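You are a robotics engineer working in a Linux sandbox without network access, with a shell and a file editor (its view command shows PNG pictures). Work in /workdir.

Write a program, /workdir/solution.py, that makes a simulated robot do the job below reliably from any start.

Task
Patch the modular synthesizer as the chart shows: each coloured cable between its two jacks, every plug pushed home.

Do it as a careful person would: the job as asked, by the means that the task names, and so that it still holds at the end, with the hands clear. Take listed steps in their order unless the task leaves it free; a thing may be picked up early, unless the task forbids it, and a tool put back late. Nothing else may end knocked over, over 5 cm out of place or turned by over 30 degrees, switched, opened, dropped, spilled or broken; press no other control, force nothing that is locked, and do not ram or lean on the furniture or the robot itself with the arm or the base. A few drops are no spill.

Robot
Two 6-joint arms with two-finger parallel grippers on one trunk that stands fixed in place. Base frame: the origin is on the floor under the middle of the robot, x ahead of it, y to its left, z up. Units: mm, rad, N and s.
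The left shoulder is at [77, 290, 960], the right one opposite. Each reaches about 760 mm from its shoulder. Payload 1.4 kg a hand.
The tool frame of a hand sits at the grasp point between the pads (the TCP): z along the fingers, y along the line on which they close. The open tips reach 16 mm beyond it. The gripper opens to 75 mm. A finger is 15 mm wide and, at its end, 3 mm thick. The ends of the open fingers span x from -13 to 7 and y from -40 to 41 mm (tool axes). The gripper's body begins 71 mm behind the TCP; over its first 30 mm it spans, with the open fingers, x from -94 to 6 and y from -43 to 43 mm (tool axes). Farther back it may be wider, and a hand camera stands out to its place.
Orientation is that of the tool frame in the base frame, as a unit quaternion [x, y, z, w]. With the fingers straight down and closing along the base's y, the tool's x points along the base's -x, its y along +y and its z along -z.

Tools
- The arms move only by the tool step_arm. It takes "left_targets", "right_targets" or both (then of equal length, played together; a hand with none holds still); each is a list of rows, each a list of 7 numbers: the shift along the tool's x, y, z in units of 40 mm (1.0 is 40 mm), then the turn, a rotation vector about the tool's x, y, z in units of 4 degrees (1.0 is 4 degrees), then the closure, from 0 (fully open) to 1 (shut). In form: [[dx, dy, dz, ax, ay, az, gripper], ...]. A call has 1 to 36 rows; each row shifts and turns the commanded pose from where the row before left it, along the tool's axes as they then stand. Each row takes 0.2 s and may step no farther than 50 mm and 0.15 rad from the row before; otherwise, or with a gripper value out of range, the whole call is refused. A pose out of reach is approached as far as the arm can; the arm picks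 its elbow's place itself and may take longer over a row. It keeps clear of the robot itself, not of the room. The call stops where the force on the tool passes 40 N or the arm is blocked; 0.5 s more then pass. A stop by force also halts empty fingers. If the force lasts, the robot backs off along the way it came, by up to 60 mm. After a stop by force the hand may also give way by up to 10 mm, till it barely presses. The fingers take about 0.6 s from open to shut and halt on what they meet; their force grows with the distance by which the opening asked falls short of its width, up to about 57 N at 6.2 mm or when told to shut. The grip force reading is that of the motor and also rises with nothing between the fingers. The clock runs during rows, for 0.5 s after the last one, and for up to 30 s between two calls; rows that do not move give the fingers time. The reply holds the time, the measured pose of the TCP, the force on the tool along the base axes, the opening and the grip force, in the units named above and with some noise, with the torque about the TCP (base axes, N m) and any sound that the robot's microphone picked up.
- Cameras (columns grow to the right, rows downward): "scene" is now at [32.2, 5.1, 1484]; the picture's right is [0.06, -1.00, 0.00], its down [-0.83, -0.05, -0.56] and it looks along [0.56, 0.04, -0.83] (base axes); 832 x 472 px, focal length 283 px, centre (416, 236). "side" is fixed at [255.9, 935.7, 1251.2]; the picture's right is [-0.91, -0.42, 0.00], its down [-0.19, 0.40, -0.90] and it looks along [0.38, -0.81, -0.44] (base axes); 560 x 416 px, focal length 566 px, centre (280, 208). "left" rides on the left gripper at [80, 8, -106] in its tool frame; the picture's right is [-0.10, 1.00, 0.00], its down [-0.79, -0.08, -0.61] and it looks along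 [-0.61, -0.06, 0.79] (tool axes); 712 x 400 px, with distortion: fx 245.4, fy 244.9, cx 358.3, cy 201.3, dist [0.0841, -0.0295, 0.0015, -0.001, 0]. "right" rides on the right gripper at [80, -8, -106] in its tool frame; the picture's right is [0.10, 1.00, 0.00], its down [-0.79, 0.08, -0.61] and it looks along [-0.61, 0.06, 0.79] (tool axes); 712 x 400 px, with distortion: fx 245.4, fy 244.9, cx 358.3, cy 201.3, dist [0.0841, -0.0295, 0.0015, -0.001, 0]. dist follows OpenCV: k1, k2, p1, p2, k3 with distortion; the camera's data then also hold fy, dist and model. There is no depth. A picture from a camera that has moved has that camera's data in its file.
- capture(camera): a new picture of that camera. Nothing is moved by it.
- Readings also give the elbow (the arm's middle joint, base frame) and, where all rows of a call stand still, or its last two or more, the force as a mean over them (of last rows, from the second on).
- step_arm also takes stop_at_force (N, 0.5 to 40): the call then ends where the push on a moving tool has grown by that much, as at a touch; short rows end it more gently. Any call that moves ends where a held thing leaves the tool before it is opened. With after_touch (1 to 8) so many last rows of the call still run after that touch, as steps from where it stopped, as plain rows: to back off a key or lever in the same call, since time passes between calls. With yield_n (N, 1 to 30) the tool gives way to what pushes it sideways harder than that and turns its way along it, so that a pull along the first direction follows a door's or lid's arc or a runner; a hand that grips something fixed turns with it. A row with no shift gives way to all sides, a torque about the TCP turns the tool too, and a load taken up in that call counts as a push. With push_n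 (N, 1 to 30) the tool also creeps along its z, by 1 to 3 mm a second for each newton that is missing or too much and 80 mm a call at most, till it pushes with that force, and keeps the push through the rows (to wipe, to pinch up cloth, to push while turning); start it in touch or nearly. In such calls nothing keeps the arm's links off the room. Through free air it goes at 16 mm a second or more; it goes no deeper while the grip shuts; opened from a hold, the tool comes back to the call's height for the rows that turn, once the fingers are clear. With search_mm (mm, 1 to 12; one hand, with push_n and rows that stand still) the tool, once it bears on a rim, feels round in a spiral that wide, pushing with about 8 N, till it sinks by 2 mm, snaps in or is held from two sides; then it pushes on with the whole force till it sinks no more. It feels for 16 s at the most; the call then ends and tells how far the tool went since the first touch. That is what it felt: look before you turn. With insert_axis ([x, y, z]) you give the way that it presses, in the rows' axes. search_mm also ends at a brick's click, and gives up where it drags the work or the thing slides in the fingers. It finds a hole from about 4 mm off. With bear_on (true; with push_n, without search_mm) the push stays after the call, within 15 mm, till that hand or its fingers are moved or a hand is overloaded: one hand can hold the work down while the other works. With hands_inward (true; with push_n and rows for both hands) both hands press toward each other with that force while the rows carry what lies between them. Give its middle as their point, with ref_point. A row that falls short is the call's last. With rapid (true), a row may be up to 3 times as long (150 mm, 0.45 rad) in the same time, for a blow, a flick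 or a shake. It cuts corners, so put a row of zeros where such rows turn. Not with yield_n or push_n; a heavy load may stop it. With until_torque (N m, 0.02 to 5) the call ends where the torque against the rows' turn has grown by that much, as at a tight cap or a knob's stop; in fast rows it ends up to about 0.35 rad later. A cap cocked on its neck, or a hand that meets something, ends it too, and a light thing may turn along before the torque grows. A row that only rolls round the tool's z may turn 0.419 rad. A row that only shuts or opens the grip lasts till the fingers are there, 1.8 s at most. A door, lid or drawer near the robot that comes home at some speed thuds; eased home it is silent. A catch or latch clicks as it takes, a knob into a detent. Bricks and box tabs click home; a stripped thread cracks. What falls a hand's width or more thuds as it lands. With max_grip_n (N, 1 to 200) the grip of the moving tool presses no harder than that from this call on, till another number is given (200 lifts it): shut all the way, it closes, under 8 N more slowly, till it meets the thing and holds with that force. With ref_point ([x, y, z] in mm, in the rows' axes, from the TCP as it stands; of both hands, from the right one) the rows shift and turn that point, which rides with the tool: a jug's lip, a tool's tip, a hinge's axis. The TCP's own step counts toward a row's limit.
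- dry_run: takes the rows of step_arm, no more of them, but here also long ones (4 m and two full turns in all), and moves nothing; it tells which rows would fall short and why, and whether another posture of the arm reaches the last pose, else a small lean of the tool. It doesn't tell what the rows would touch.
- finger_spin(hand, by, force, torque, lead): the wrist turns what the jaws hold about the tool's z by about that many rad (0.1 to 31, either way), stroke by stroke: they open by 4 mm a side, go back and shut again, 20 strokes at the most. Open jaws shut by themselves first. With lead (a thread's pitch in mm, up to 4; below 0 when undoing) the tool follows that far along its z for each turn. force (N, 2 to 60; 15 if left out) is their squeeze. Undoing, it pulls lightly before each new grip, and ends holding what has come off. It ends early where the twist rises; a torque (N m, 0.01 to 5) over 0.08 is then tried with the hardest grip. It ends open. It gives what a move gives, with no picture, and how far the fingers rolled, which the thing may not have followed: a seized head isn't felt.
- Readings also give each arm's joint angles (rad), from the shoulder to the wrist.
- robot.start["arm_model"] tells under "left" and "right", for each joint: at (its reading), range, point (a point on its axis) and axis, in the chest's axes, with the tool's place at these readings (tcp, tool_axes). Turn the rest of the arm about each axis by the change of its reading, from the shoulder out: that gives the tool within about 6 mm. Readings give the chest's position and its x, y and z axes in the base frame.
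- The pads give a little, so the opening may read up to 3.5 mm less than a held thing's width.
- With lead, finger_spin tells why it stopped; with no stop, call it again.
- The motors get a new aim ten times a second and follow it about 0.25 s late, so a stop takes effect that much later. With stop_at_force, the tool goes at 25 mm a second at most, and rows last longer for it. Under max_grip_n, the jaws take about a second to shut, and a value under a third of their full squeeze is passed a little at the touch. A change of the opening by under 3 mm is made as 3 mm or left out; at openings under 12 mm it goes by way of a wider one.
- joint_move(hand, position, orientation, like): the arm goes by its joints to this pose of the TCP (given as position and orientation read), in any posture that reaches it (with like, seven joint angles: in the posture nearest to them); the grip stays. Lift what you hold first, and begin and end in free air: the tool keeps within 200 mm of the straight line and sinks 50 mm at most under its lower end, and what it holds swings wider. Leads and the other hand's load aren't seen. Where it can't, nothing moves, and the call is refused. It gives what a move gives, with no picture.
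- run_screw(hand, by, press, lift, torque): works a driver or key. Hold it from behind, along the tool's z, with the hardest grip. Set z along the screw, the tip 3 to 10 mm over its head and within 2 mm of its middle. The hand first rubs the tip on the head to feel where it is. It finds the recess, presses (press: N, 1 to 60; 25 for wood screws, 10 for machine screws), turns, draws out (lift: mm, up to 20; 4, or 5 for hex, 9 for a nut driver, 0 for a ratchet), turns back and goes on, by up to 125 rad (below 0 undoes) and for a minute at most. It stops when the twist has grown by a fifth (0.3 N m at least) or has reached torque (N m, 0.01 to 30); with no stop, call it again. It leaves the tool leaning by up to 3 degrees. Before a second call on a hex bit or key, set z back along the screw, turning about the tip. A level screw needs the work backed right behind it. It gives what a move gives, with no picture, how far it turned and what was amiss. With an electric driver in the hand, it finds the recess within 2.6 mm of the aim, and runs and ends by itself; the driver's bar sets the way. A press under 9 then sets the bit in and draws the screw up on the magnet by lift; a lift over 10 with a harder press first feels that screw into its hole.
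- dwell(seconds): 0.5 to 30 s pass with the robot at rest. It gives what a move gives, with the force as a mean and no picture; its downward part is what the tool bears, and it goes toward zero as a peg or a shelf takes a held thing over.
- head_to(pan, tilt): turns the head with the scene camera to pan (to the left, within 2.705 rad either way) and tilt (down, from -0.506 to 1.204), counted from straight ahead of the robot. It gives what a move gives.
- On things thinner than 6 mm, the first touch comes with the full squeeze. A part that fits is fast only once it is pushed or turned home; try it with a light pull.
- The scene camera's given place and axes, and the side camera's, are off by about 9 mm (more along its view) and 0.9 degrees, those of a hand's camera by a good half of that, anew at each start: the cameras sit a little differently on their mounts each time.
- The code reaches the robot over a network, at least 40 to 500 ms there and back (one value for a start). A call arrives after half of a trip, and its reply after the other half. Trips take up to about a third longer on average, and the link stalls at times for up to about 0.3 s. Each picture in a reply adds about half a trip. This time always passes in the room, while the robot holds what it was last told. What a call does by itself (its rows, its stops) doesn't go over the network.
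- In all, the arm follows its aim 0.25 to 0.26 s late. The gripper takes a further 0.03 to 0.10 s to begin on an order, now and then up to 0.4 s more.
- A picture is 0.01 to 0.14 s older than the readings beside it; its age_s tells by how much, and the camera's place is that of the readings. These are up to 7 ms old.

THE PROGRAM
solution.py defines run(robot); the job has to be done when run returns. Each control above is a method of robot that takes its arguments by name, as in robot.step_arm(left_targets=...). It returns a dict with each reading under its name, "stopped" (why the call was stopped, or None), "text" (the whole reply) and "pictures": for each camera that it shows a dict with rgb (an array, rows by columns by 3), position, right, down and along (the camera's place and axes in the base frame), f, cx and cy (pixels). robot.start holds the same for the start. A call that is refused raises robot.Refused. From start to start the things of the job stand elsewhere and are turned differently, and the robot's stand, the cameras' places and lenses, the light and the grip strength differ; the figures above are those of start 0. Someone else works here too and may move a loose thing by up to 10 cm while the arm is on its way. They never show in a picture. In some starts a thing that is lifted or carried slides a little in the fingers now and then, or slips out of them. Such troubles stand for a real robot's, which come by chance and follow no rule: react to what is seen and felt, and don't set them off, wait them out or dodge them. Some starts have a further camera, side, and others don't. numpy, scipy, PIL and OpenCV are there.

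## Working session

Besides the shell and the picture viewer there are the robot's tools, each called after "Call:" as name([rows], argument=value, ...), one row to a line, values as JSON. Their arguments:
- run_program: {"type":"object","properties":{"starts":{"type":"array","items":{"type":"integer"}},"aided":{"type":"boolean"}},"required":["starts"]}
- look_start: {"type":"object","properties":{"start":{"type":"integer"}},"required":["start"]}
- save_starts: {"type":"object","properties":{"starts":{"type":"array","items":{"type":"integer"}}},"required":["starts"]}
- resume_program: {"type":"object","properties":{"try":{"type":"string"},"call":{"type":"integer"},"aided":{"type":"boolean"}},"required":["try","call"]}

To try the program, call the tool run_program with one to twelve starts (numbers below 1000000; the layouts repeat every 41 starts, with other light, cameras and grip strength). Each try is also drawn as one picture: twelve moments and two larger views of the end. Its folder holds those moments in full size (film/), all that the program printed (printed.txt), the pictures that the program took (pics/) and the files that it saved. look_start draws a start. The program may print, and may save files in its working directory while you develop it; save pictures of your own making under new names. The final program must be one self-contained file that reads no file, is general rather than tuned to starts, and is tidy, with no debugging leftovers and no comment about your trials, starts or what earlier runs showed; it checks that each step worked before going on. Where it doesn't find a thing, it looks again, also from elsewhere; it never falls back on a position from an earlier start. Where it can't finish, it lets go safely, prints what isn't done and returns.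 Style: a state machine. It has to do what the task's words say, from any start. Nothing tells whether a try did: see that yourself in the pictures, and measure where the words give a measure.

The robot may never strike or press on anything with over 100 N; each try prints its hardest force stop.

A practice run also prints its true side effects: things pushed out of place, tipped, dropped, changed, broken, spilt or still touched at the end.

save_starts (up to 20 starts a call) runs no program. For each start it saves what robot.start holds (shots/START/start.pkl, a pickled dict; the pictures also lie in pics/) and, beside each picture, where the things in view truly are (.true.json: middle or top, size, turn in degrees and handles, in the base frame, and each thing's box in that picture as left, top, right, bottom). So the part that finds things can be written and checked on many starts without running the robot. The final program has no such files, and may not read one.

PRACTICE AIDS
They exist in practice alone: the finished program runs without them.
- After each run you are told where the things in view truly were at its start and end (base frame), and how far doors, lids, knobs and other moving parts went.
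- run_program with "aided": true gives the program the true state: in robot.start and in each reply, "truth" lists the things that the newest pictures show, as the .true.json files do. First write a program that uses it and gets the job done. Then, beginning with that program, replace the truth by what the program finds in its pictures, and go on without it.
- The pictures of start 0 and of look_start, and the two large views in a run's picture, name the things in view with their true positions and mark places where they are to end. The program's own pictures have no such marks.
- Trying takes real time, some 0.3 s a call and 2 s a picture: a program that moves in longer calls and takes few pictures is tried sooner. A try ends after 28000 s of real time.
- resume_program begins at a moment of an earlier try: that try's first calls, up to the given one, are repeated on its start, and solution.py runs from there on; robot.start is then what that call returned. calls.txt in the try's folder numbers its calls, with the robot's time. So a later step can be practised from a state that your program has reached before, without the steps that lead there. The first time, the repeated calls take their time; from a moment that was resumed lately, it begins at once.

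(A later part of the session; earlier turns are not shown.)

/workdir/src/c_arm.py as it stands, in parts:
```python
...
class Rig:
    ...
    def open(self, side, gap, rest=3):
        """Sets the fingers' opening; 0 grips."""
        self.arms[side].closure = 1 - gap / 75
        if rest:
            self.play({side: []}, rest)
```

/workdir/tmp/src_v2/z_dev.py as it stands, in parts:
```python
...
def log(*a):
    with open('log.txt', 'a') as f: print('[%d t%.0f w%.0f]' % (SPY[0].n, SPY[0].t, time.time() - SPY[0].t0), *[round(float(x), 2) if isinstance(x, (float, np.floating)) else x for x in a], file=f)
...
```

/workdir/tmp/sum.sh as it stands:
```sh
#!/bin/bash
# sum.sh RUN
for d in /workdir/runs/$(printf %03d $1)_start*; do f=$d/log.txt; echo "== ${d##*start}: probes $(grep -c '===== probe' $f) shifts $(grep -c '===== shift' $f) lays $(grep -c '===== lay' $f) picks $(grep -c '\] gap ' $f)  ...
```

Call:
run_program(starts=[240078,405063,437761,283616,740867,927071,857057,291541,260453,944239,280905,531272])

```text
start 240078: the program ran to its end; ended at 816 s after 480 calls; force stops 0; side effects: none; picture: runs/038_start240078/film.png
truly, at the start (base frame, mm): yellow synth cable middle [477.0, 26.0, 751.0]; yellow mini plug middle [372.0, 67.0, 754.0], turned -102.0 degrees; yellow mini plug middle [365.0, 31.0, 754.0], turned -102.0 degrees; red synth cable middle [463.0, -42.0, 751.0]; red mini plug middle [358.0, -2.0, 754.0], turned -102.0 degrees; red mini plug middle [351.0, -37.0, 754.0], turned -102.0 degrees; blue synth cable middle [435.0, -179.0, 751.0]; blue mini plug middle [330.0, -139.0, 754.0], turned -102.0 degrees; blue mini plug middle [322.0, -174.0, 754.0], turned -102.0 degrees; green synth cable middle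 [492.0, 95.0, 751.0]; green mini plug middle [387.0, 135.0, 754.0], turned -102.0 degrees; green mini plug middle [379.0, 100.0, 754.0], turned -102.0 degrees; purple synth cable middle [449.0, -111.0, 751.0]; purple mini plug middle [344.0, -71.0, 754.0], turned -102.0 degrees; purple mini plug middle [337.0, -106.0, 754.0], turned -102.0 degrees; cable board middle [437.0, -37.0, 744.0], turned -102.0 degrees
truly, at the end (base frame, mm): yellow synth cable middle [542.0, 498.0, 835.0]; yellow mini plug middle [478.0, 453.0, 799.0], turned -3.0 degrees; yellow mini plug middle [475.0, 519.0, 799.0], turned 63.0 degrees; red synth cable middle [545.0, 423.0, 825.0]; red mini plug middle [482.0, 387.0, 799.0], turned 1.0 degrees; red mini plug middle [480.0, 420.0, 799.0], turned 56.0 degrees; blue synth cable middle [544.0, 319.0, 829.0]; blue mini plug middle [488.0, 255.0, 799.0], turned -5.0 degrees; blue mini plug middle [483.0, 354.0, 799.0], turned 70.0 degrees; green synth cable middle [542.0, 416.0, 816.0]; green mini plug middle [485.0, 321.0, 799.0], turned -6.0 degrees; green mini plug middle [518.0, 505.0, 799.0], turned 53.0 degrees; purple synth cable middle [566.0, 298.0, 819.0]; purple mini plug middle [531.0, 241.0, 799.0], turned -4.0 degrees; purple mini plug middle [487.0, 288.0, 799.0], turned 63.0 degrees; modular synthesizer middle [532.0, 373.0, 765.0], turned -87.0 degrees
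truly, parts that move: modular decay knob turns from 0 (shut) to 270 (open) degrees: 181 at the start, 181 to 181 on the way, 181 at the end; modular gain knob turns from 0 (shut) to 270 (open) degrees: 218 at the start, 218 to 218 on the way, 218 at the end; modular cutoff knob turns from 0 (shut) to 270 (open) degrees: 144 at the start, 144 to 144 on the way, 144 at the end; modular tune knob turns from 0 (shut) to 270 (open) degrees: 107 at the start, 107 to 107 on the way, 107 at the end; modular tempo knob turns from 0 (shut) to 270 (open) degrees: 70 at the start, 70 to 70 on the way, 70 at the end
The patch is complete.

start 405063: the program ran to its end; ended at 818 s after 494 calls; force stops 0; side effects: none; picture: runs/038_start405063/film.png
truly, at the start (base frame, mm): yellow synth cable middle [579.0, 60.0, 751.0]; yellow mini plug middle [468.0, 75.0, 754.0], turned -89.0 degrees; yellow mini plug middle [469.0, 39.0, 754.0], turned -89.0 degrees; red synth cable middle [581.0, -10.0, 751.0]; red mini plug middle [469.0, 5.0, 754.0], turned -89.0 degrees; red mini plug middle [470.0, -31.0, 754.0], turned -89.0 degrees; blue synth cable middle [583.0, -150.0, 751.0]; blue mini plug middle [472.0, -135.0, 754.0], turned -89.0 degrees; blue mini plug middle [473.0, -171.0, 754.0], turned -89.0 degrees; green synth cable middle [578.0, 129.0, 751.0]; green mini plug middle [467.0, 145.0, 754.0], turned -89.0 degrees; green mini plug middle [467.0, 109.0, 754.0], turned -89.0 degrees; purple synth cable middle [582.0, -80.0, 751.0]; purple mini plug middle [471.0, -65.0, 754.0], turned -89.0 degrees; purple mini plug middle [471.0, -101.0, 754.0], turned -89.0 degrees; modular gain knob middle [624.0, 268.0, 796.0], turned to 218.0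 degrees (shut 0.0, open 270.0)
truly, at the end (base frame, mm): yellow synth cable middle [591.0, 521.0, 828.0]; yellow mini plug middle [528.0, 478.0, 799.0], turned 3.0 degrees; yellow mini plug middle [525.0, 544.0, 799.0], turned 63.0 degrees; red synth cable middle [595.0, 446.0, 825.0]; red mini plug middle [531.0, 412.0, 799.0], turned 5.0 degrees; red mini plug middle [530.0, 445.0, 799.0], turned 65.0 degrees; blue synth cable middle [592.0, 345.0, 828.0]; blue mini plug middle [537.0, 281.0, 799.0], turned 5.0 degrees; blue mini plug middle [533.0, 379.0, 799.0], turned 78.0 degrees; green synth cable middle [590.0, 440.0, 814.0]; green mini plug middle [534.0, 346.0, 799.0], turned 6.0 degrees; green mini plug middle [568.0, 530.0, 799.0], turned 57.0 degrees; purple synth cable middle [613.0, 327.0, 821.0]; purple mini plug middle [580.0, 266.0, 799.0], turned 9.0 degrees; purple mini plug middle [536.0, 313.0, 799.0], turned 72.0 degrees; modular synthesizer middle [582.0, 398.0, 765.0], turned -87.0 degrees
truly, parts that move: modular gain knob turns from 0 (shut) to 270 (open) degrees: 218 at the start, 218 to 218 on the way, 218 at the end; modular decay knob turns from 0 (shut) to 270 (open) degrees: 181 at the start, 181 to 181 on the way, 181 at the end; modular tempo knob turns from 0 (shut) to 270 (open) degrees: 70 at the start, 70 to 70 on the way, 70 at the end; modular tune knob turns from 0 (shut) to 270 (open) degrees: 107 at the start, 107 to 107 on the way, 107 at the end; modular cutoff knob turns from 0 (shut) to 270 (open) degrees: 144 at the start, 144 to 144 on the way, 144 at the end
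The patch is complete.

start 437761: the program ran to its end; ended at 877 s after 663 calls; force stops 0; side effects: none; picture: runs/038_start437761/film.png
truly, at the start (base frame, mm): yellow synth cable middle [539.0, 50.0, 751.0]; yellow mini plug middle [427.0, 66.0, 754.0], turned -89.0 degrees; yellow mini plug middle [428.0, 30.0, 754.0], turned -89.0 degrees; red synth cable middle [540.0, -20.0, 751.0]; red mini plug middle [429.0, -4.0, 754.0], turned -89.0 degrees; red mini plug middle [429.0, -40.0, 754.0], turned -89.0 degrees; blue synth cable middle [542.0, -160.0, 751.0]; blue mini plug middle [431.0, -144.0, 754.0], turned -89.0 degrees; blue mini plug middle [432.0, -180.0, 754.0], turned -89.0 degrees; green synth cable middle [538.0, 120.0, 751.0]; green mini plug middle [426.0, 136.0, 754.0], turned -89.0 degrees; green mini plug middle [427.0, 100.0, 754.0], turned -89.0 degrees; purple synth cable middle [541.0, -90.0, 751.0]; purple mini plug middle [430.0, -74.0, 754.0], turned -89.0 degrees; purple mini plug middle [430.0, -110.0, 754.0], turned -89.0 degrees; modular gain knob middle [494.0, 225.0, 796.0], turned to 218.0 degrees (shut 0.0, open 270.0)
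truly, at the end (base frame, mm): yellow synth cable middle [523.0, 482.0, 831.0]; yellow mini plug middle [450.0, 452.0, 799.0], turned -5.0 degrees; yellow mini plug middle [462.0, 517.0, 799.0], turned 51.0 degrees; red synth cable middle [510.0, 411.0, 823.0]; red mini plug middle [438.0, 387.0, 799.0], turned -20.0 degrees; red mini plug middle [444.0, 420.0, 799.0], turned 63.0 degrees; blue synth cable middle [481.0, 307.0, 828.0]; blue mini plug middle [413.0, 258.0, 799.0], turned -11.0 degrees; blue mini plug middle [432.0, 355.0, 799.0], turned 51.0 degrees; green synth cable middle [504.0, 401.0, 814.0]; green mini plug middle [425.0, 322.0, 799.0], turned -23.0 degrees; green mini plug middle [501.0, 493.0, 799.0], turned 52.0 degrees; purple synth cable middle [498.0, 284.0, 820.0]; purple mini plug middle [451.0, 233.0, 799.0], turned -4.0 degrees; purple mini plug middle [419.0, 290.0, 799.0], turned 55.0 degrees; modular synthesizer middle [484.0, 362.0, 765.0], turned -101.0 degrees
truly, parts that move: modular gain knob turns from 0 (shut) to 270 (open) degrees: 218 at the start, 218 to 218 on the way, 218 at the end; modular cutoff knob turns from 0 (shut) to 270 (open) degrees: 144 at the start, 144 to 144 on the way, 144 at the end; modular decay knob turns from 0 (shut) to 270 (open) degrees: 181 at the start, 181 to 181 on the way, 181 at the end; modular tune knob turns from 0 (shut) to 270 (open) degrees: 107 at the start, 107 to 107 on the way, 107 at the end; modular tempo knob turns from 0 (shut) to 270 (open) degrees: 70 at the start, 70 to 70 on the way, 70 at the end
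The patch is complete.

start 283616: the program ran to its end; ended at 883 s after 556 calls; force stops 0; side effects: none; picture: runs/038_start283616/film.png
truly, at the start (base frame, mm): yellow synth cable middle [530.0, -65.0, 751.0]; yellow mini plug middle [419.0, -51.0, 754.0], turned -88.0 degrees; yellow mini plug middle [420.0, -87.0, 754.0], turned -88.0 degrees; red synth cable middle [533.0, -134.0, 751.0]; red mini plug middle [421.0, -121.0, 754.0], turned -88.0 degrees; red mini plug middle [423.0, -157.0, 754.0], turned -88.0 degrees; blue synth cable middle [538.0, -274.0, 751.0]; blue mini plug middle [426.0, -261.0, 754.0], turned -88.0 degrees; blue mini plug middle [428.0, -296.0, 754.0], turned -88.0 degrees; green synth cable middle [528.0, 5.0, 751.0]; green mini plug middle [416.0, 19.0, 754.0], turned -88.0 degrees; green mini plug middle [417.0, -17.0, 754.0], turned -88.0 degrees; purple synth cable middle [535.0, -204.0, 751.0]; purple mini plug middle [424.0, -191.0, 754.0], turned -88.0 degrees; purple mini plug middle [425.0, -227.0, 754.0], turned -88.0 degrees; modular gain knob middle [491.0, 143.0, 796.0], turned to 218.0 degrees (shut 0.0, open 270.0)
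truly, at the end (base frame, mm): yellow synth cable middle [561.0, 391.0, 829.0]; yellow mini plug middle [484.0, 374.0, 799.0], turned -23.0 degrees; yellow mini plug middle [506.0, 436.0, 799.0], turned 40.0 degrees; red synth cable middle [535.0, 324.0, 824.0]; red mini plug middle [461.0, 312.0, 799.0], turned -12.0 degrees; red mini plug middle [472.0, 343.0, 799.0], turned 41.0 degrees; blue synth cable middle [491.0, 229.0, 828.0]; blue mini plug middle [416.0, 188.0, 799.0], turned -11.0 degrees; blue mini plug middle [450.0, 281.0, 799.0], turned 61.0 degrees; green synth cable middle [529.0, 318.0, 815.0]; green mini plug middle [438.0, 250.0, 799.0], turned -21.0 degrees; green mini plug middle [540.0, 406.0, 799.0], turned 43.0 degrees; purple synth cable middle [503.0, 203.0, 821.0]; purple mini plug middle [449.0, 158.0, 799.0], turned -13.0 degrees; purple mini plug middle [427.0, 219.0, 799.0], turned 52.0 degrees; modular synthesizer middle [502.0, 280.0, 765.0], turned -110.0 degrees
truly, parts that move: modular gain knob turns from 0 (shut) to 270 (open) degrees: 218 at the start, 218 to 218 on the way, 218 at the end; modular tune knob turns from 0 (shut) to 270 (open) degrees: 107 at the start, 107 to 107 on the way, 107 at the end; modular cutoff knob turns from 0 (shut) to 270 (open) degrees: 144 at the start, 144 to 144 on the way, 144 at the end; modular decay knob turns from 0 (shut) to 270 (open) degrees: 181 at the start, 181 to 181 on the way, 181 at the end; modular tempo knob turns from 0 (shut) to 270 (open) degrees: 70 at the start, 70 to 70 on the way, 70 at the end
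The patch is complete.

start 740867: the program ran to its end; ended at 744 s after 485 calls; force stops 0; side effects: none; picture: runs/038_start740867/film.png
truly, at the start (base frame, mm): yellow synth cable middle [545.0, -10.0, 751.0]; yellow mini plug middle [432.0, -17.0, 754.0], turned -77.0 degrees; yellow mini plug middle [441.0, -52.0, 754.0], turned -77.0 degrees; red synth cable middle [560.0, -78.0, 751.0]; red mini plug middle [448.0, -86.0, 754.0], turned -77.0 degrees; red mini plug middle [456.0, -121.0, 754.0], turned -77.0 degrees; blue synth cable middle [592.0, -214.0, 751.0]; blue mini plug middle [480.0, -222.0, 754.0], turned -77.0 degrees; blue mini plug middle [488.0, -257.0, 754.0], turned -77.0 degrees; green synth cable middle [529.0, 58.0, 751.0]; green mini plug middle [417.0, 51.0, 754.0], turned -77.0 degrees; green mini plug middle [425.0, 16.0, 754.0], turned -77.0 degrees; purple synth cable middle [576.0, -146.0, 751.0]; purple mini plug middle [464.0, -154.0, 754.0], turned -77.0 degrees; purple mini plug middle [472.0, -189.0, 754.0], turned -77.0 degrees; modular gain knob middle [600.0, 176.0, 796.0], turned to 218.0 degrees (shut 0.0, open 270.0)
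truly, at the end (base frame, mm): yellow synth cable middle [594.0, 432.0, 828.0]; yellow mini plug middle [527.0, 395.0, 799.0], turned 0.0 degrees; yellow mini plug middle [531.0, 461.0, 799.0], turned 56.0 degrees; red synth cable middle [590.0, 362.0, 825.0]; red mini plug middle [523.0, 329.0, 799.0], turned 0.0 degrees; red mini plug middle [525.0, 362.0, 799.0], turned 65.0 degrees; blue synth cable middle [576.0, 255.0, 828.0]; blue mini plug middle [515.0, 197.0, 799.0], turned 0.0 degrees; blue mini plug middle [521.0, 296.0, 799.0], turned 65.0 degrees; green synth cable middle [585.0, 353.0, 815.0]; green mini plug middle [519.0, 263.0, 799.0], turned 3.0 degrees; green mini plug middle [572.0, 442.0, 799.0], turned 68.0 degrees; purple synth cable middle [595.0, 235.0, 821.0]; purple mini plug middle [556.0, 178.0, 799.0], turned -1.0 degrees; purple mini plug middle [517.0, 230.0, 799.0], turned 66.0 degrees; modular tempo knob middle [616.0, 439.0, 796.0], turned to 70.0 degrees (shut 0.0, open 270.0)
truly, parts that move: modular gain knob turns from 0 (shut) to 270 (open) degrees: 218 at the start, 218 to 218 on the way, 218 at the end; modular tempo knob turns from 0 (shut) to 270 (open) degrees: 70 at the start, 70 to 70 on the way, 70 at the end; modular decay knob turns from 0 (shut) to 270 (open) degrees: 181 at the start, 181 to 181 on the way, 181 at the end; modular tune knob turns from 0 (shut) to 270 (open) degrees: 107 at the start, 107 to 107 on the way, 107 at the end; modular cutoff knob turns from 0 (shut) to 270 (open) degrees: 144 at the start, 144 to 144 on the way, 144 at the end
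The patch is complete.

start 927071: the program ran to its end; ended at 805 s after 518 calls; force stops 0; side effects: none; picture: runs/038_start927071/film.png
truly, at the start (base frame, mm): yellow synth cable middle [478.0, 45.0, 751.0]; yellow mini plug middle [366.0, 52.0, 754.0], turned -84.0 degrees; yellow mini plug middle [370.0, 16.0, 754.0], turned -84.0 degrees; red synth cable middle [485.0, -24.0, 751.0]; red mini plug middle [373.0, -18.0, 754.0], turned -84.0 degrees; red mini plug middle [377.0, -54.0, 754.0], turned -84.0 degrees; blue synth cable middle [500.0, -164.0, 751.0]; blue mini plug middle [387.0, -157.0, 754.0], turned -84.0 degrees; blue mini plug middle [391.0, -193.0, 754.0], turned -84.0 degrees; green synth cable middle [472.0, 115.0, 751.0]; green mini plug middle [359.0, 122.0, 754.0], turned -84.0 degrees; green mini plug middle [363.0, 86.0, 754.0], turned -84.0 degrees; purple synth cable middle [492.0, -94.0, 751.0]; purple mini plug middle [380.0, -87.0, 754.0], turned -84.0 degrees; purple mini plug middle [384.0, -123.0, 754.0], turned -84.0 degrees; cable board middle [459.0, -27.0, 744.0], turned -84.0 degrees
truly, at the end (base frame, mm): yellow synth cable middle [512.0, 491.0, 831.0]; yellow mini plug middle [445.0, 451.0, 799.0], turned -7.0 degrees; yellow mini plug middle [448.0, 517.0, 799.0], turned 58.0 degrees; red synth cable middle [508.0, 418.0, 825.0]; red mini plug middle [442.0, 385.0, 799.0], turned -7.0 degrees; red mini plug middle [444.0, 418.0, 799.0], turned 64.0 degrees; blue synth cable middle [497.0, 313.0, 828.0]; blue mini plug middle [436.0, 254.0, 799.0], turned -2.0 degrees; blue mini plug middle [441.0, 352.0, 799.0], turned 61.0 degrees; green synth cable middle [504.0, 409.0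, 815.0]; green mini plug middle [439.0, 319.0, 799.0], turned -2.0 degrees; green mini plug middle [489.0, 499.0, 799.0], turned 57.0 degrees; purple synth cable middle [516.0, 292.0, 820.0]; purple mini plug middle [477.0, 235.0, 799.0], turned 1.0 degrees; purple mini plug middle [438.0, 286.0, 799.0], turned 59.0 degrees; modular synthesizer middle [491.0, 367.0, 765.0], turned -93.0 degrees
truly, parts that move: modular gain knob turns from 0 (shut) to 270 (open) degrees: 218 at the start, 218 to 218 on the way, 218 at the end; modular decay knob turns from 0 (shut) to 270 (open) degrees: 181 at the start, 181 to 181 on the way, 181 at the end; modular tune knob turns from 0 (shut) to 270 (open) degrees: 107 at the start, 107 to 107 on the way, 107 at the end; modular tempo knob turns from 0 (shut) to 270 (open) degrees: 70 at the start, 70 to 70 on the way, 70 at the end; modular cutoff knob turns from 0 (shut) to 270 (open) degrees: 144 at the start, 144 to 144 on the way, 144 at the end
The patch is complete.

start 857057: the program ran to its end; ended at 748 s after 519 calls; force stops 0; side effects: none; picture: runs/038_start857057/film.png
truly, at the start (base frame, mm): yellow synth cable middle [458.0, -60.0, 751.0]; yellow mini plug middle [347.0, -40.0, 754.0], turned -91.0 degrees; yellow mini plug middle [346.0, -76.0, 754.0], turned -91.0 degrees; red synth cable middle [456.0, -130.0, 751.0]; red mini plug middle [346.0, -110.0, 754.0], turned -91.0 degrees; red mini plug middle [345.0, -146.0, 754.0], turned -91.0 degrees; blue synth cable middle [454.0, -270.0, 751.0]; blue mini plug middle [343.0, -250.0, 754.0], turned -91.0 degrees; blue mini plug middle [343.0, -286.0, 754.0], turned -91.0 degrees; green synth cable middle [459.0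, 10.0, 751.0]; green mini plug middle [348.0, 30.0, 754.0], turned -91.0 degrees; green mini plug middle [348.0, -6.0, 754.0], turned -91.0 degrees; purple synth cable middle [455.0, -200.0, 751.0]; purple mini plug middle [345.0, -180.0, 754.0], turned -91.0 degrees; purple mini plug middle [344.0, -216.0, 754.0], turned -91.0 degrees; modular gain knob middle [503.0, 145.0, 796.0], turned to 218.0 degrees (shut 0.0, open 270.0)
truly, at the end (base frame, mm): yellow synth cable middle [482.0, 399.0, 829.0]; yellow mini plug middle [416.0, 359.0, 799.0], turned -8.0 degrees; yellow mini plug middle [416.0, 425.0, 799.0], turned 60.0 degrees; red synth cable middle [480.0, 331.0, 826.0]; red mini plug middle [417.0, 293.0, 799.0], turned -1.0 degrees; red mini plug middle [416.0, 326.0, 799.0], turned 63.0 degrees; blue synth cable middle [481.0, 218.0, 832.0]; blue mini plug middle [417.0, 161.0, 799.0], turned -4.0 degrees; blue mini plug middle [417.0, 260.0, 799.0], turned 56.0 degrees; green synth cable middle [476.0, 319.0, 814.0]; green mini plug middle [417.0, 227.0, 799.0], turned -5.0 degrees; green mini plug middle [458.0, 409.0, 799.0], turned 62.0 degrees; purple synth cable middle [492.0, 209.0, 822.0]; purple mini plug middle [459.0, 145.0, 799.0], turned -5.0 degrees; purple mini plug middle [417.0, 194.0, 799.0], turned 65.0 degrees; modular tempo knob middle [502.0, 409.0, 796.0], turned to 70.0 degrees (shut 0.0, open 270.0)
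truly, parts that move: modular gain knob turns from 0 (shut) to 270 (open) degrees: 218 at the start, 218 to 218 on the way, 218 at the end; modular tempo knob turns from 0 (shut) to 270 (open) degrees: 70 at the start, 70 to 70 on the way, 70 at the end; modular cutoff knob turns from 0 (shut) to 270 (open) degrees: 144 at the start, 144 to 144 on the way, 144 at the end; modular tune knob turns from 0 (shut) to 270 (open) degrees: 107 at the start, 107 to 107 on the way, 107 at the end; modular decay knob turns from 0 (shut) to 270 (open) degrees: 181 at the start, 181 to 181 on the way, 181 at the end
The patch is complete.

start 291541: the program ran to its end; ended at 840 s after 536 calls; force stops 0; side effects: none; picture: runs/038_start291541/film.png
truly, at the start (base frame, mm): yellow synth cable middle [474.0, 38.0, 751.0]; yellow mini plug middle [362.0, 34.0, 754.0], turned -79.0 degrees; yellow mini plug middle [368.0, -1.0, 754.0], turned -79.0 degrees; red synth cable middle [487.0, -31.0, 751.0]; red mini plug middle [375.0, -34.0, 754.0], turned -79.0 degrees; red mini plug middle [382.0, -70.0, 754.0], turned -79.0 degrees; blue synth cable middle [514.0, -169.0, 751.0]; blue mini plug middle [401.0, -172.0, 754.0], turned -79.0 degrees; blue mini plug middle [408.0, -207.0, 754.0], turned -79.0 degrees; green synth cable middle [461.0, 106.0, 751.0]; green mini plug middle [349.0, 103.0, 754.0], turned -79.0 degrees; green mini plug middle [355.0, 68.0, 754.0], turned -79.0 degrees; purple synth cable middle [500.0, -100.0, 751.0]; purple mini plug middle [388.0, -103.0, 754.0], turned -79.0 degrees; purple mini plug middle [395.0, -138.0, 754.0], turned -79.0 degrees; modular gain knob middle [525.0, 230.0, 796.0], turned to 218.0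 degrees (shut 0.0, open 270.0)
truly, at the end (base frame, mm): yellow synth cable middle [552.0, 485.0, 832.0]; yellow mini plug middle [481.0, 456.0, 799.0], turned -17.0 degrees; yellow mini plug middle [493.0, 521.0, 799.0], turned 54.0 degrees; red synth cable middle [538.0, 413.0, 825.0]; red mini plug middle [468.0, 392.0, 799.0], turned -14.0 degrees; red mini plug middle [474.0, 424.0, 799.0], turned 62.0 degrees; blue synth cable middle [511.0, 311.0, 828.0]; blue mini plug middle [444.0, 262.0, 799.0], turned 1.0 degrees; blue mini plug middle [462.0, 359.0, 799.0], turned 48.0 degrees; green synth cable middle [534.0, 406.0, 815.0]; green mini plug middle [456.0, 327.0, 799.0], turned -15.0 degrees; green mini plug middle [531.0, 497.0, 799.0], turned 52.0 degrees; purple synth cable middle [528.0, 288.0, 821.0]; purple mini plug middle [482.0, 238.0, 799.0], turned -6.0 degrees; purple mini plug middle [450.0, 294.0, 799.0], turned 48.0 degrees; modular synthesizer middle [514.0, 366.0, 765.0], turned -101.0 degrees
truly, parts that move: modular gain knob turns from 0 (shut) to 270 (open) degrees: 218 at the start, 218 to 218 on the way, 218 at the end; modular tune knob turns from 0 (shut) to 270 (open) degrees: 107 at the start, 107 to 107 on the way, 107 at the end; modular decay knob turns from 0 (shut) to 270 (open) degrees: 181 at the start, 181 to 181 on the way, 181 at the end; modular cutoff knob turns from 0 (shut) to 270 (open) degrees: 144 at the start, 144 to 144 on the way, 144 at the end; modular tempo knob turns from 0 (shut) to 270 (open) degrees: 70 at the start, 70 to 70 on the way, 70 at the end
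The patch is complete.

start 260453: the program ran to its end; ended at 782 s after 531 calls; force stops 0; side effects: none; picture: runs/038_start260453/film.png
truly, at the start (base frame, mm): yellow synth cable middle [551.0, 29.0, 751.0]; yellow mini plug middle [440.0, 49.0, 754.0], turned -91.0 degrees; yellow mini plug middle [439.0, 13.0, 754.0], turned -91.0 degrees; red synth cable middle [549.0, -41.0, 751.0]; red mini plug middle [439.0, -21.0, 754.0], turned -91.0 degrees; red mini plug middle [438.0, -57.0, 754.0], turned -91.0 degrees; blue synth cable middle [547.0, -181.0, 751.0]; blue mini plug middle [437.0, -161.0, 754.0], turned -91.0 degrees; blue mini plug middle [436.0, -197.0, 754.0], turned -91.0 degrees; green synth cable middle [552.0, 99.0, 751.0]; green mini plug middle [441.0, 119.0, 754.0], turned -91.0 degrees; green mini plug middle [440.0, 83.0, 754.0], turned -91.0 degrees; purple synth cable middle [548.0, -111.0, 751.0]; purple mini plug middle [438.0, -91.0, 754.0], turned -91.0 degrees; purple mini plug middle [437.0, -127.0, 754.0], turned -91.0 degrees; modular gain knob middle [477.0, 201.0, 796.0], turned to 218.0 degrees (shut 0.0, open 270.0)
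truly, at the end (base frame, mm): yellow synth cable middle [512.0, 456.0, 831.0]; yellow mini plug middle [439.0, 429.0, 799.0], turned -41.0 degrees; yellow mini plug middle [452.0, 494.0, 799.0], turned 47.0 degrees; red synth cable middle [497.0, 386.0, 824.0]; red mini plug middle [425.0, 365.0, 799.0], turned -7.0 degrees; red mini plug middle [431.0, 397.0, 799.0], turned 58.0 degrees; blue synth cable middle [466.0, 284.0, 827.0]; blue mini plug middle [397.0, 236.0, 799.0], turned -8.0 degrees; blue mini plug middle [417.0, 332.0, 799.0], turned 70.0 degrees; green synth cable middle [492.0, 378.0, 815.0]; green mini plug middle [410.0, 300.0, 799.0], turned -21.0 degrees; green mini plug middle [490.0, 469.0, 799.0], turned 51.0 degrees; purple synth cable middle [482.0, 260.0, 820.0]; purple mini plug middle [434.0, 211.0, 799.0], turned -5.0 degrees; purple mini plug middle [404.0, 268.0, 799.0], turned 64.0 degrees; modular synthesizer middle [470.0, 338.0, 765.0], turned -102.0 degrees
truly, parts that move: modular gain knob turns from 0 (shut) to 270 (open) degrees: 218 at the start, 218 to 218 on the way, 218 at the end; modular cutoff knob turns from 0 (shut) to 270 (open) degrees: 144 at the start, 144 to 144 on the way, 144 at the end; modular decay knob turns from 0 (shut) to 270 (open) degrees: 181 at the start, 181 to 181 on the way, 181 at the end; modular tempo knob turns from 0 (shut) to 270 (open) degrees: 70 at the start, 70 to 70 on the way, 70 at the end; modular tune knob turns from 0 (shut) to 270 (open) degrees: 107 at the start, 107 to 107 on the way, 107 at the end
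The patch is complete.

start 944239: the program ran to its end; ended at 809 s after 538 calls; force stops 0; side effects: none; picture: runs/038_start944239/film.png
truly, at the start (base frame, mm): yellow synth cable middle [523.0, -58.0, 751.0]; yellow mini plug middle [411.0, -42.0, 754.0], turned -89.0 degrees; yellow mini plug middle [412.0, -78.0, 754.0], turned -89.0 degrees; red synth cable middle [524.0, -128.0, 751.0]; red mini plug middle [413.0, -112.0, 754.0], turned -89.0 degrees; red mini plug middle [414.0, -148.0, 754.0], turned -89.0 degrees; blue synth cable middle [527.0, -268.0, 751.0]; blue mini plug middle [416.0, -252.0, 754.0], turned -89.0 degrees; blue mini plug middle [417.0, -288.0, 754.0], turned -89.0 degrees; green synth cable middle [521.0, 12.0, 751.0]; green mini plug middle [410.0, 28.0, 754.0], turned -89.0 degrees; green mini plug middle [411.0, -8.0, 754.0], turned -89.0 degrees; purple synth cable middle [526.0, -198.0, 751.0]; purple mini plug middle [414.0, -182.0, 754.0], turned -89.0 degrees; purple mini plug middle [415.0, -218.0, 754.0], turned -89.0 degrees; modular gain knob middle [477.0, 129.0, 796.0], turned to 218.0 degrees (shut 0.0, open 270.0)
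truly, at the end (base frame, mm): yellow synth cable middle [535.0, 379.0, 832.0]; yellow mini plug middle [458.0, 359.0, 799.0], turned -16.0 degrees; yellow mini plug middle [478.0, 422.0, 799.0], turned 42.0 degrees; red synth cable middle [511.0, 315.0, 825.0]; red mini plug middle [439.0, 296.0, 799.0], turned -22.0 degrees; red mini plug middle [448.0, 328.0, 799.0], turned 47.0 degrees; blue synth cable middle [473.0, 213.0, 829.0]; blue mini plug middle [399.0, 170.0, 799.0], turned -13.0 degrees; blue mini plug middle [429.0, 265.0, 799.0], turned 47.0 degrees; green synth cable middle [506.0, 306.0, 816.0]; green mini plug middle [419.0, 233.0, 799.0], turned -19.0 degrees; green mini plug middle [513.0, 394.0, 799.0], turned 40.0 degrees; purple synth cable middle [487.0, 187.0, 820.0]; purple mini plug middle [435.0, 142.0, 799.0], turned -12.0 degrees; purple mini plug middle [409.0, 202.0, 799.0], turned 44.0 degrees; modular tempo knob middle [555.0, 381.0, 796.0], turned to 70.0 degrees (shut 0.0, open 270.0)
truly, parts that move: modular gain knob turns from 0 (shut) to 270 (open) degrees: 218 at the start, 218 to 218 on the way, 218 at the end; modular tempo knob turns from 0 (shut) to 270 (open) degrees: 70 at the start, 70 to 70 on the way, 70 at the end; modular cutoff knob turns from 0 (shut) to 270 (open) degrees: 144 at the start, 144 to 144 on the way, 144 at the end; modular decay knob turns from 0 (shut) to 270 (open) degrees: 181 at the start, 181 to 181 on the way, 181 at the end; modular tune knob turns from 0 (shut) to 270 (open) degrees: 107 at the start, 107 to 107 on the way, 107 at the end
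The patch is complete.

start 280905: the program ran to its end; ended at 780 s after 494 calls; force stops 0; side effects: none; picture: runs/038_start280905/film.png
truly, at the start (base frame, mm): yellow synth cable middle [596.0, -34.0, 751.0]; yellow mini plug middle [487.0, -7.0, 754.0], turned -94.0 degrees; yellow mini plug middle [484.0, -43.0, 754.0], turned -94.0 degrees; red synth cable middle [591.0, -103.0, 751.0]; red mini plug middle [482.0, -77.0, 754.0], turned -94.0 degrees; red mini plug middle [479.0, -113.0, 754.0], turned -94.0 degrees; blue synth cable middle [580.0, -243.0, 751.0]; blue mini plug middle [471.0, -217.0, 754.0], turned -94.0 degrees; blue mini plug middle [468.0, -252.0, 754.0], turned -94.0 degrees; green synth cable middle [602.0, 36.0, 751.0]; green mini plug middle [492.0, 63.0, 754.0], turned -94.0 degrees; green mini plug middle [490.0, 27.0, 754.0], turned -94.0 degrees; purple synth cable middle [585.0, -173.0, 751.0]; purple mini plug middle [476.0, -147.0, 754.0], turned -94.0 degrees; purple mini plug middle [473.0, -183.0, 754.0], turned -94.0 degrees; modular gain knob middle [541.0, 161.0, 796.0], turned to 218.0 degrees (shut 0.0, open 270.0)
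truly, at the end (base frame, mm): yellow synth cable middle [559.0, 417.0, 831.0]; yellow mini plug middle [488.0, 385.0, 799.0], turned -4.0 degrees; yellow mini plug middle [497.0, 451.0, 799.0], turned 54.0 degrees; red synth cable middle [548.0, 348.0, 826.0]; red mini plug middle [478.0, 320.0, 799.0], turned 0.0 degrees; red mini plug middle [483.0, 353.0, 799.0], turned 93.0 degrees; blue synth cable middle [524.0, 243.0, 828.0]; blue mini plug middle [459.0, 190.0, 799.0], turned 4.0 degrees; blue mini plug middle [473.0, 287.0, 799.0], turned 64.0 degrees; green synth cable middle [542.0, 338.0, 815.0]; green mini plug middle [468.0, 255.0, 799.0], turned -6.0 degrees; green mini plug middle [537.0, 428.0, 799.0], turned 62.0 degrees; purple synth cable middle [542.0, 221.0, 820.0]; purple mini plug middle [498.0, 167.0, 799.0], turned -8.0 degrees; purple mini plug middle [464.0, 222.0, 799.0], turned 61.0 degrees; modular tempo knob middle [580.0, 422.0, 796.0], turned to 70.0 degrees (shut 0.0, open 270.0)
truly, parts that move: modular gain knob turns from 0 (shut) to 270 (open) degrees: 218 at the start, 218 to 218 on the way, 218 at the end; modular tempo knob turns from 0 (shut) to 270 (open) degrees: 70 at the start, 70 to 70 on the way, 70 at the end; modular decay knob turns from 0 (shut) to 270 (open) degrees: 181 at the start, 181 to 181 on the way, 181 at the end; modular tune knob turns from 0 (shut) to 270 (open) degrees: 107 at the start, 107 to 107 on the way, 107 at the end; modular cutoff knob turns from 0 (shut) to 270 (open) degrees: 144 at the start, 144 to 144 on the way, 144 at the end
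The patch is complete.

start 531272: the program ran to its end; ended at 761 s after 500 calls; force stops 0; side effects: none; picture: runs/038_start531272/film.png
truly, at the start (base frame, mm): yellow synth cable middle [537.0, 36.0, 751.0]; yellow mini plug middle [426.0, 55.0, 754.0], turned -91.0 degrees; yellow mini plug middle [426.0, 19.0, 754.0], turned -91.0 degrees; red synth cable middle [536.0, -34.0, 751.0]; red mini plug middle [426.0, -15.0, 754.0], turned -91.0 degrees; red mini plug middle [425.0, -51.0, 754.0], turned -91.0 degrees; blue synth cable middle [535.0, -174.0, 751.0]; blue mini plug middle [424.0, -155.0, 754.0], turned -91.0 degrees; blue mini plug middle [424.0, -191.0, 754.0], turned -91.0 degrees; green synth cable middle [538.0, 106.0, 751.0]; green mini plug middle [427.0, 125.0, 754.0], turned -91.0 degrees; green mini plug middle [427.0, 89.0, 754.0], turned -91.0 degrees; purple synth cable middle [536.0, -104.0, 751.0]; purple mini plug middle [425.0, -85.0, 754.0], turned -91.0 degrees; purple mini plug middle [425.0, -121.0, 754.0], turned -91.0 degrees; modular gain knob middle [562.0, 225.0, 796.0], turned to 218.0 degrees (shut 0.0, open 270.0)
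truly, at the end (base frame, mm): yellow synth cable middle [515.0, 476.0, 831.0]; yellow mini plug middle [454.0, 429.0, 799.0], turned 7.0 degrees; yellow mini plug middle [447.0, 495.0, 799.0], turned 69.0 degrees; red synth cable middle [522.0, 408.0, 824.0]; red mini plug middle [461.0, 364.0, 799.0], turned 10.0 degrees; red mini plug middle [457.0, 396.0, 799.0], turned 64.0 degrees; blue synth cable middle [527.0, 299.0, 827.0]; blue mini plug middle [475.0, 232.0, 799.0], turned 10.0 degrees; blue mini plug middle [465.0, 331.0, 799.0], turned 71.0 degrees; green synth cable middle [518.0, 395.0, 815.0]; green mini plug middle [468.0, 298.0, 799.0], turned -10.0 degrees; green mini plug middle [490.0, 483.0, 799.0], turned 70.0 degrees; purple synth cable middle [549.0, 282.0, 820.0]; purple mini plug middle [519.0, 221.0, 799.0], turned 6.0 degrees; purple mini plug middle [472.0, 265.0, 799.0], turned 62.0 degrees; modular tempo knob middle [534.0, 488.0, 796.0], turned to 70.0 degrees (shut 0.0, open 270.0)
truly, parts that move: modular gain knob turns from 0 (shut) to 270 (open) degrees: 218 at the start, 218 to 218 on the way, 218 at the end; modular tempo knob turns from 0 (shut) to 270 (open) degrees: 70 at the start, 70 to 70 on the way, 70 at the end; modular cutoff knob turns from 0 (shut) to 270 (open) degrees: 144 at the start, 144 to 144 on the way, 144 at the end; modular tune knob turns from 0 (shut) to 270 (open) degrees: 107 at the start, 107 to 107 on the way, 107 at the end; modular decay knob turns from 0 (shut) to 270 (open) degrees: 181 at the start, 181 to 181 on the way, 181 at the end
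The patch is complete.
```

```bash
cd /workdir && bash tmp/sum.sh 38 | cut -c1-170; python3 - <<'EOF'
import glob,re,numpy as np
rows=[];probes=[]
for f in glob.glob('/workdir/runs/038_start*/log.txt'):
    n=0
    for l in open(f):
        m=re.search(r'\] gap (\S+) \[(.*)\]',l)
        if m: rows.append([float(m[1]),*map(float,m[2].split())])
        if '===== probe' in l: n+=1
        if '===== seat' in l: probes.append(n); n=0
a=np.array(rows); print(len(a),dict(zip(*[x.tolist() for x in np.unique(np.round(a[:,0],1),return_counts=True)])))
for i in (1,2,3): print(np.percentile(a[:,i],[0,2,10,50,90,100]).round(1))
print(np.bincount(probes))
EOF
```

```text
== 240078: probes 12 shifts 0 lays 0 picks 10 min take 0.85 aim 0.99 marks 10 nosnap 2 maxstand 1.2 panel 0.9 chart 0.8 
== 260453: probes 21 shifts 0 lays 0 picks 11 min take 0.91 aim 1.0 marks 10 nosnap 0 maxstand 1.07 panel 0.91 chart 0.83 
== 280905: probes 14 shifts 0 lays 0 picks 10 min take 0.98 aim 1.0 marks 7 nosnap 0 maxstand 1.02 panel 0.9 chart 0.74 
== 283616: probes 22 shifts 0 lays 0 picks 10 min take 0.94 aim 1.0 marks 9 nosnap 0 maxstand 1.63 panel 0.89 chart 0.74 
== 291541: probes 18 shifts 0 lays 0 picks 11 min take 0.95 aim 1.0 marks 10 nosnap 0 maxstand 1.72 panel 0.9 chart 0.81 
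== 405063: probes 12 shifts 0 lays 0 picks 10 min take 0.87 aim 1.0 marks 10 nosnap 0 maxstand 0.98 panel 0.88 chart 0.73 
== 437761: probes 25 shifts 0 lays 0 picks 17 min take 0.94 aim 1.0 marks 10 nosnap 0 maxstand 1.42 panel 0.91 chart 0.8 
== 531272: probes 12 shifts 0 lays 0 picks 11 min take 0.88 aim 1.0 marks 9 nosnap 0 maxstand 1.01 panel 0.9 chart 0.79 
== 740867: probes 12 shifts 0 lays 0 picks 10 min take 0.92 aim 1.0 marks 9 nosnap 0 maxstand 1.17 panel 0.9 chart 0.79 
== 857057: probes 15 shifts 0 lays 0 picks 10 min take 0.81 aim 1.0 marks 9 nosnap 0 maxstand 1.63 panel 0.92 chart 0.8 
== 927071: probes 17 shifts 0 lays 0 picks 10 min take 0.74 aim 1.0 marks 10 nosnap 0 maxstand 1.74 panel 0.86 chart 0.7 
== 944239: probes 20 shifts 0 lays 0 picks 10 min take 0.95 aim 1.0 marks 11 nosnap 0 maxstand 1.23 panel 0.85 chart 0.71 
130 {1.7: 1, 1.8: 13, 1.9: 38, 2.0: 68, 8.4: 1, 8.5: 5, 8.6: 2, 8.7: 2}
[-5.6 -4.5 -3.8 -2.2 -1.1  1. ]
[-2.3 -1.8 -1.1 -0.   1.1  4.3]
[-5.6 -4.8 -3.6 -2.1 -1.1 -0.4]
[ 0 78 17 15  8  1  1]
```

```bash
cd /workdir && grep -HE "\] gap " runs/038_start*/log.txt | sed -E 's/runs.038_start//; s/.log.txt//; s/ w[0-9]+\]/]/; s/[][]/ /g' | awk '$8<-4 || $5>4 || $5<1.75' ; W=170 bash tmp/L 38 437761 40 135 "gap|lying|take "; grep -B2 -A2 "landmarks 7" runs/038_start280905/log.txt | cut -c1-100;  grep -hE "\] (landmarks|   found)" runs/038_start*/log.txt | awk '{print $4,$5}' | sort | uniq -c | sort -k2,2 -k3,3n | awk '$3<13' | tr '\n' ';'; grep -A3 -B3 "seat .*False" runs/038_start240078/log.txt | cut -c1-130 | head -20
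```

```text
240078: 47 t96  gap 2.0  -3.    3.34 -4.78 
260453: 70 t135  gap 8.5  -2.65 -0.07 -1.31 
280905: 67 t130  gap 1.7  -3.64 -0.21 -4.86 
291541: 154 t265  gap 8.6  -1.17 -0.29 -1.16 
437761: 49 t98  gap 1.9  -4.37  1.42 -4.47 
437761: 72 t129  gap 8.5  -3.26 -0.28 -3.58 
437761: 172 t255  gap 8.5  -3.85  1.3  -2.69 
437761: 202 t294  gap 8.5  -3.57 -1.31 -2.86 
437761: 339 t464  gap 8.7  -1.86 -1.4  -3.28 
437761: 348 t473  gap 8.7  -1.09  0.64 -4.02 
437761: 356 t482  gap 1.8  -4.13  0.27 -5.63 
437761: 550 t729  gap 8.5  -4.26  1.05 -2.62 
437761: 582 t770  gap 8.4  -4.36 -0.04 -3.17 
531272: 49 t96  gap 1.8  -4.74  1.31 -5.12 
531272: 71 t127  gap 8.6  -4.46  0.38 -2.17 
[41 t86] lying [417.35 140.57 754. ] -179.64 1.0 True
[41 t86] lying [418.36 104.2 753.99] -179.47 0.99 True
[49 t98] gap 1.9 [-4.37 1.42 -4.47]
[51 t104] ===== take green
[54 t106] take 0.99 [-1.56 1.39 2.93] [0.7 0.21 0. ]
[60 t113] gaps 8.8 1.9
[64 t118] lying [436.33 107.09 754. ] -149.0 0.94 True
[64 t118] lying [505.83 155.43 754.01] -155.83 0.48 True
[64 t118] lying [546.69 178.16 754. ] -161.04 0.48 False
[72 t129] gap 8.5 [-3.26 -0.28 -3.58]
[82 t140] gap 1.9 [-2.14 -0.68 -3.51]
[108 t176] ===== take green
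[111 t178] take 0.99 [-1.05 0.14 7.44] [0.33 0.59 0. ]
[117 t185] gaps 8.8 1.9
[346 t552 w499] landmarks 8
[346 t552 w499] ===== aim purple
[349 t557 w503] landmarks 7
[349 t557 w504] aim 1.0 [0.   0.25 0.63]
[350 t558 w505] ===== touch purple
      3 found 8;     13 found 9;     15 found 10;     37 found 11;     17 found 12;      1 landmarks 7;      1 landmarks 8;      5 landmarks 9;     16 landmarks 10;     20 landmarks 11;      9 landmarks 12;[77 t146 w112] ===== probe green
[81 t152 w118] aimed [ 0. -1.] at [ 0.09 -1.6   3.38] pressed [ 0.71 -0.75 -6.45]
[81 t152 w118] ===== seat green
[82 t155 w120] seat [ 0.48 -0.6  -9.55] [-3.1 -1.7  2. ] False
[83 t158 w123]    # step_arm {'stop_at_force': 24} ['heard: snap', "stopped in row 12 (left hand): the force on the tool changed b
[83 t158 w123] seat [  0.48  -0.08 -14.17] [-4.6  0.4  3.6] True
[84 t162 w127] seat [  0.01   0.13 -15.18] [-3.8  0.1 14.4] True
--
[412 t709 w657] ===== probe blue
[420 t719 w668] aimed [0. 1.] at [-1.44  1.48  2.8 ] pressed [-0.77  0.96 -5.9 ]
[420 t719 w668] ===== seat blue
[421 t722 w672] seat [-1.32  0.63 -9.65] [-3.1  0.4  0.9] False
[422 t725 w676]    # step_arm {'stop_at_force': 24} ['heard: snap', "stopped in row 12 (left hand): the force on the tool changed 
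[422 t725 w676] seat [ -1.22   1.48 -14.06] [-4.1 -0.1  5.5] True
[423 t729 w680] seat [ -1.37   1.28 -15.14] [-5.7  0.  13.2] True
```

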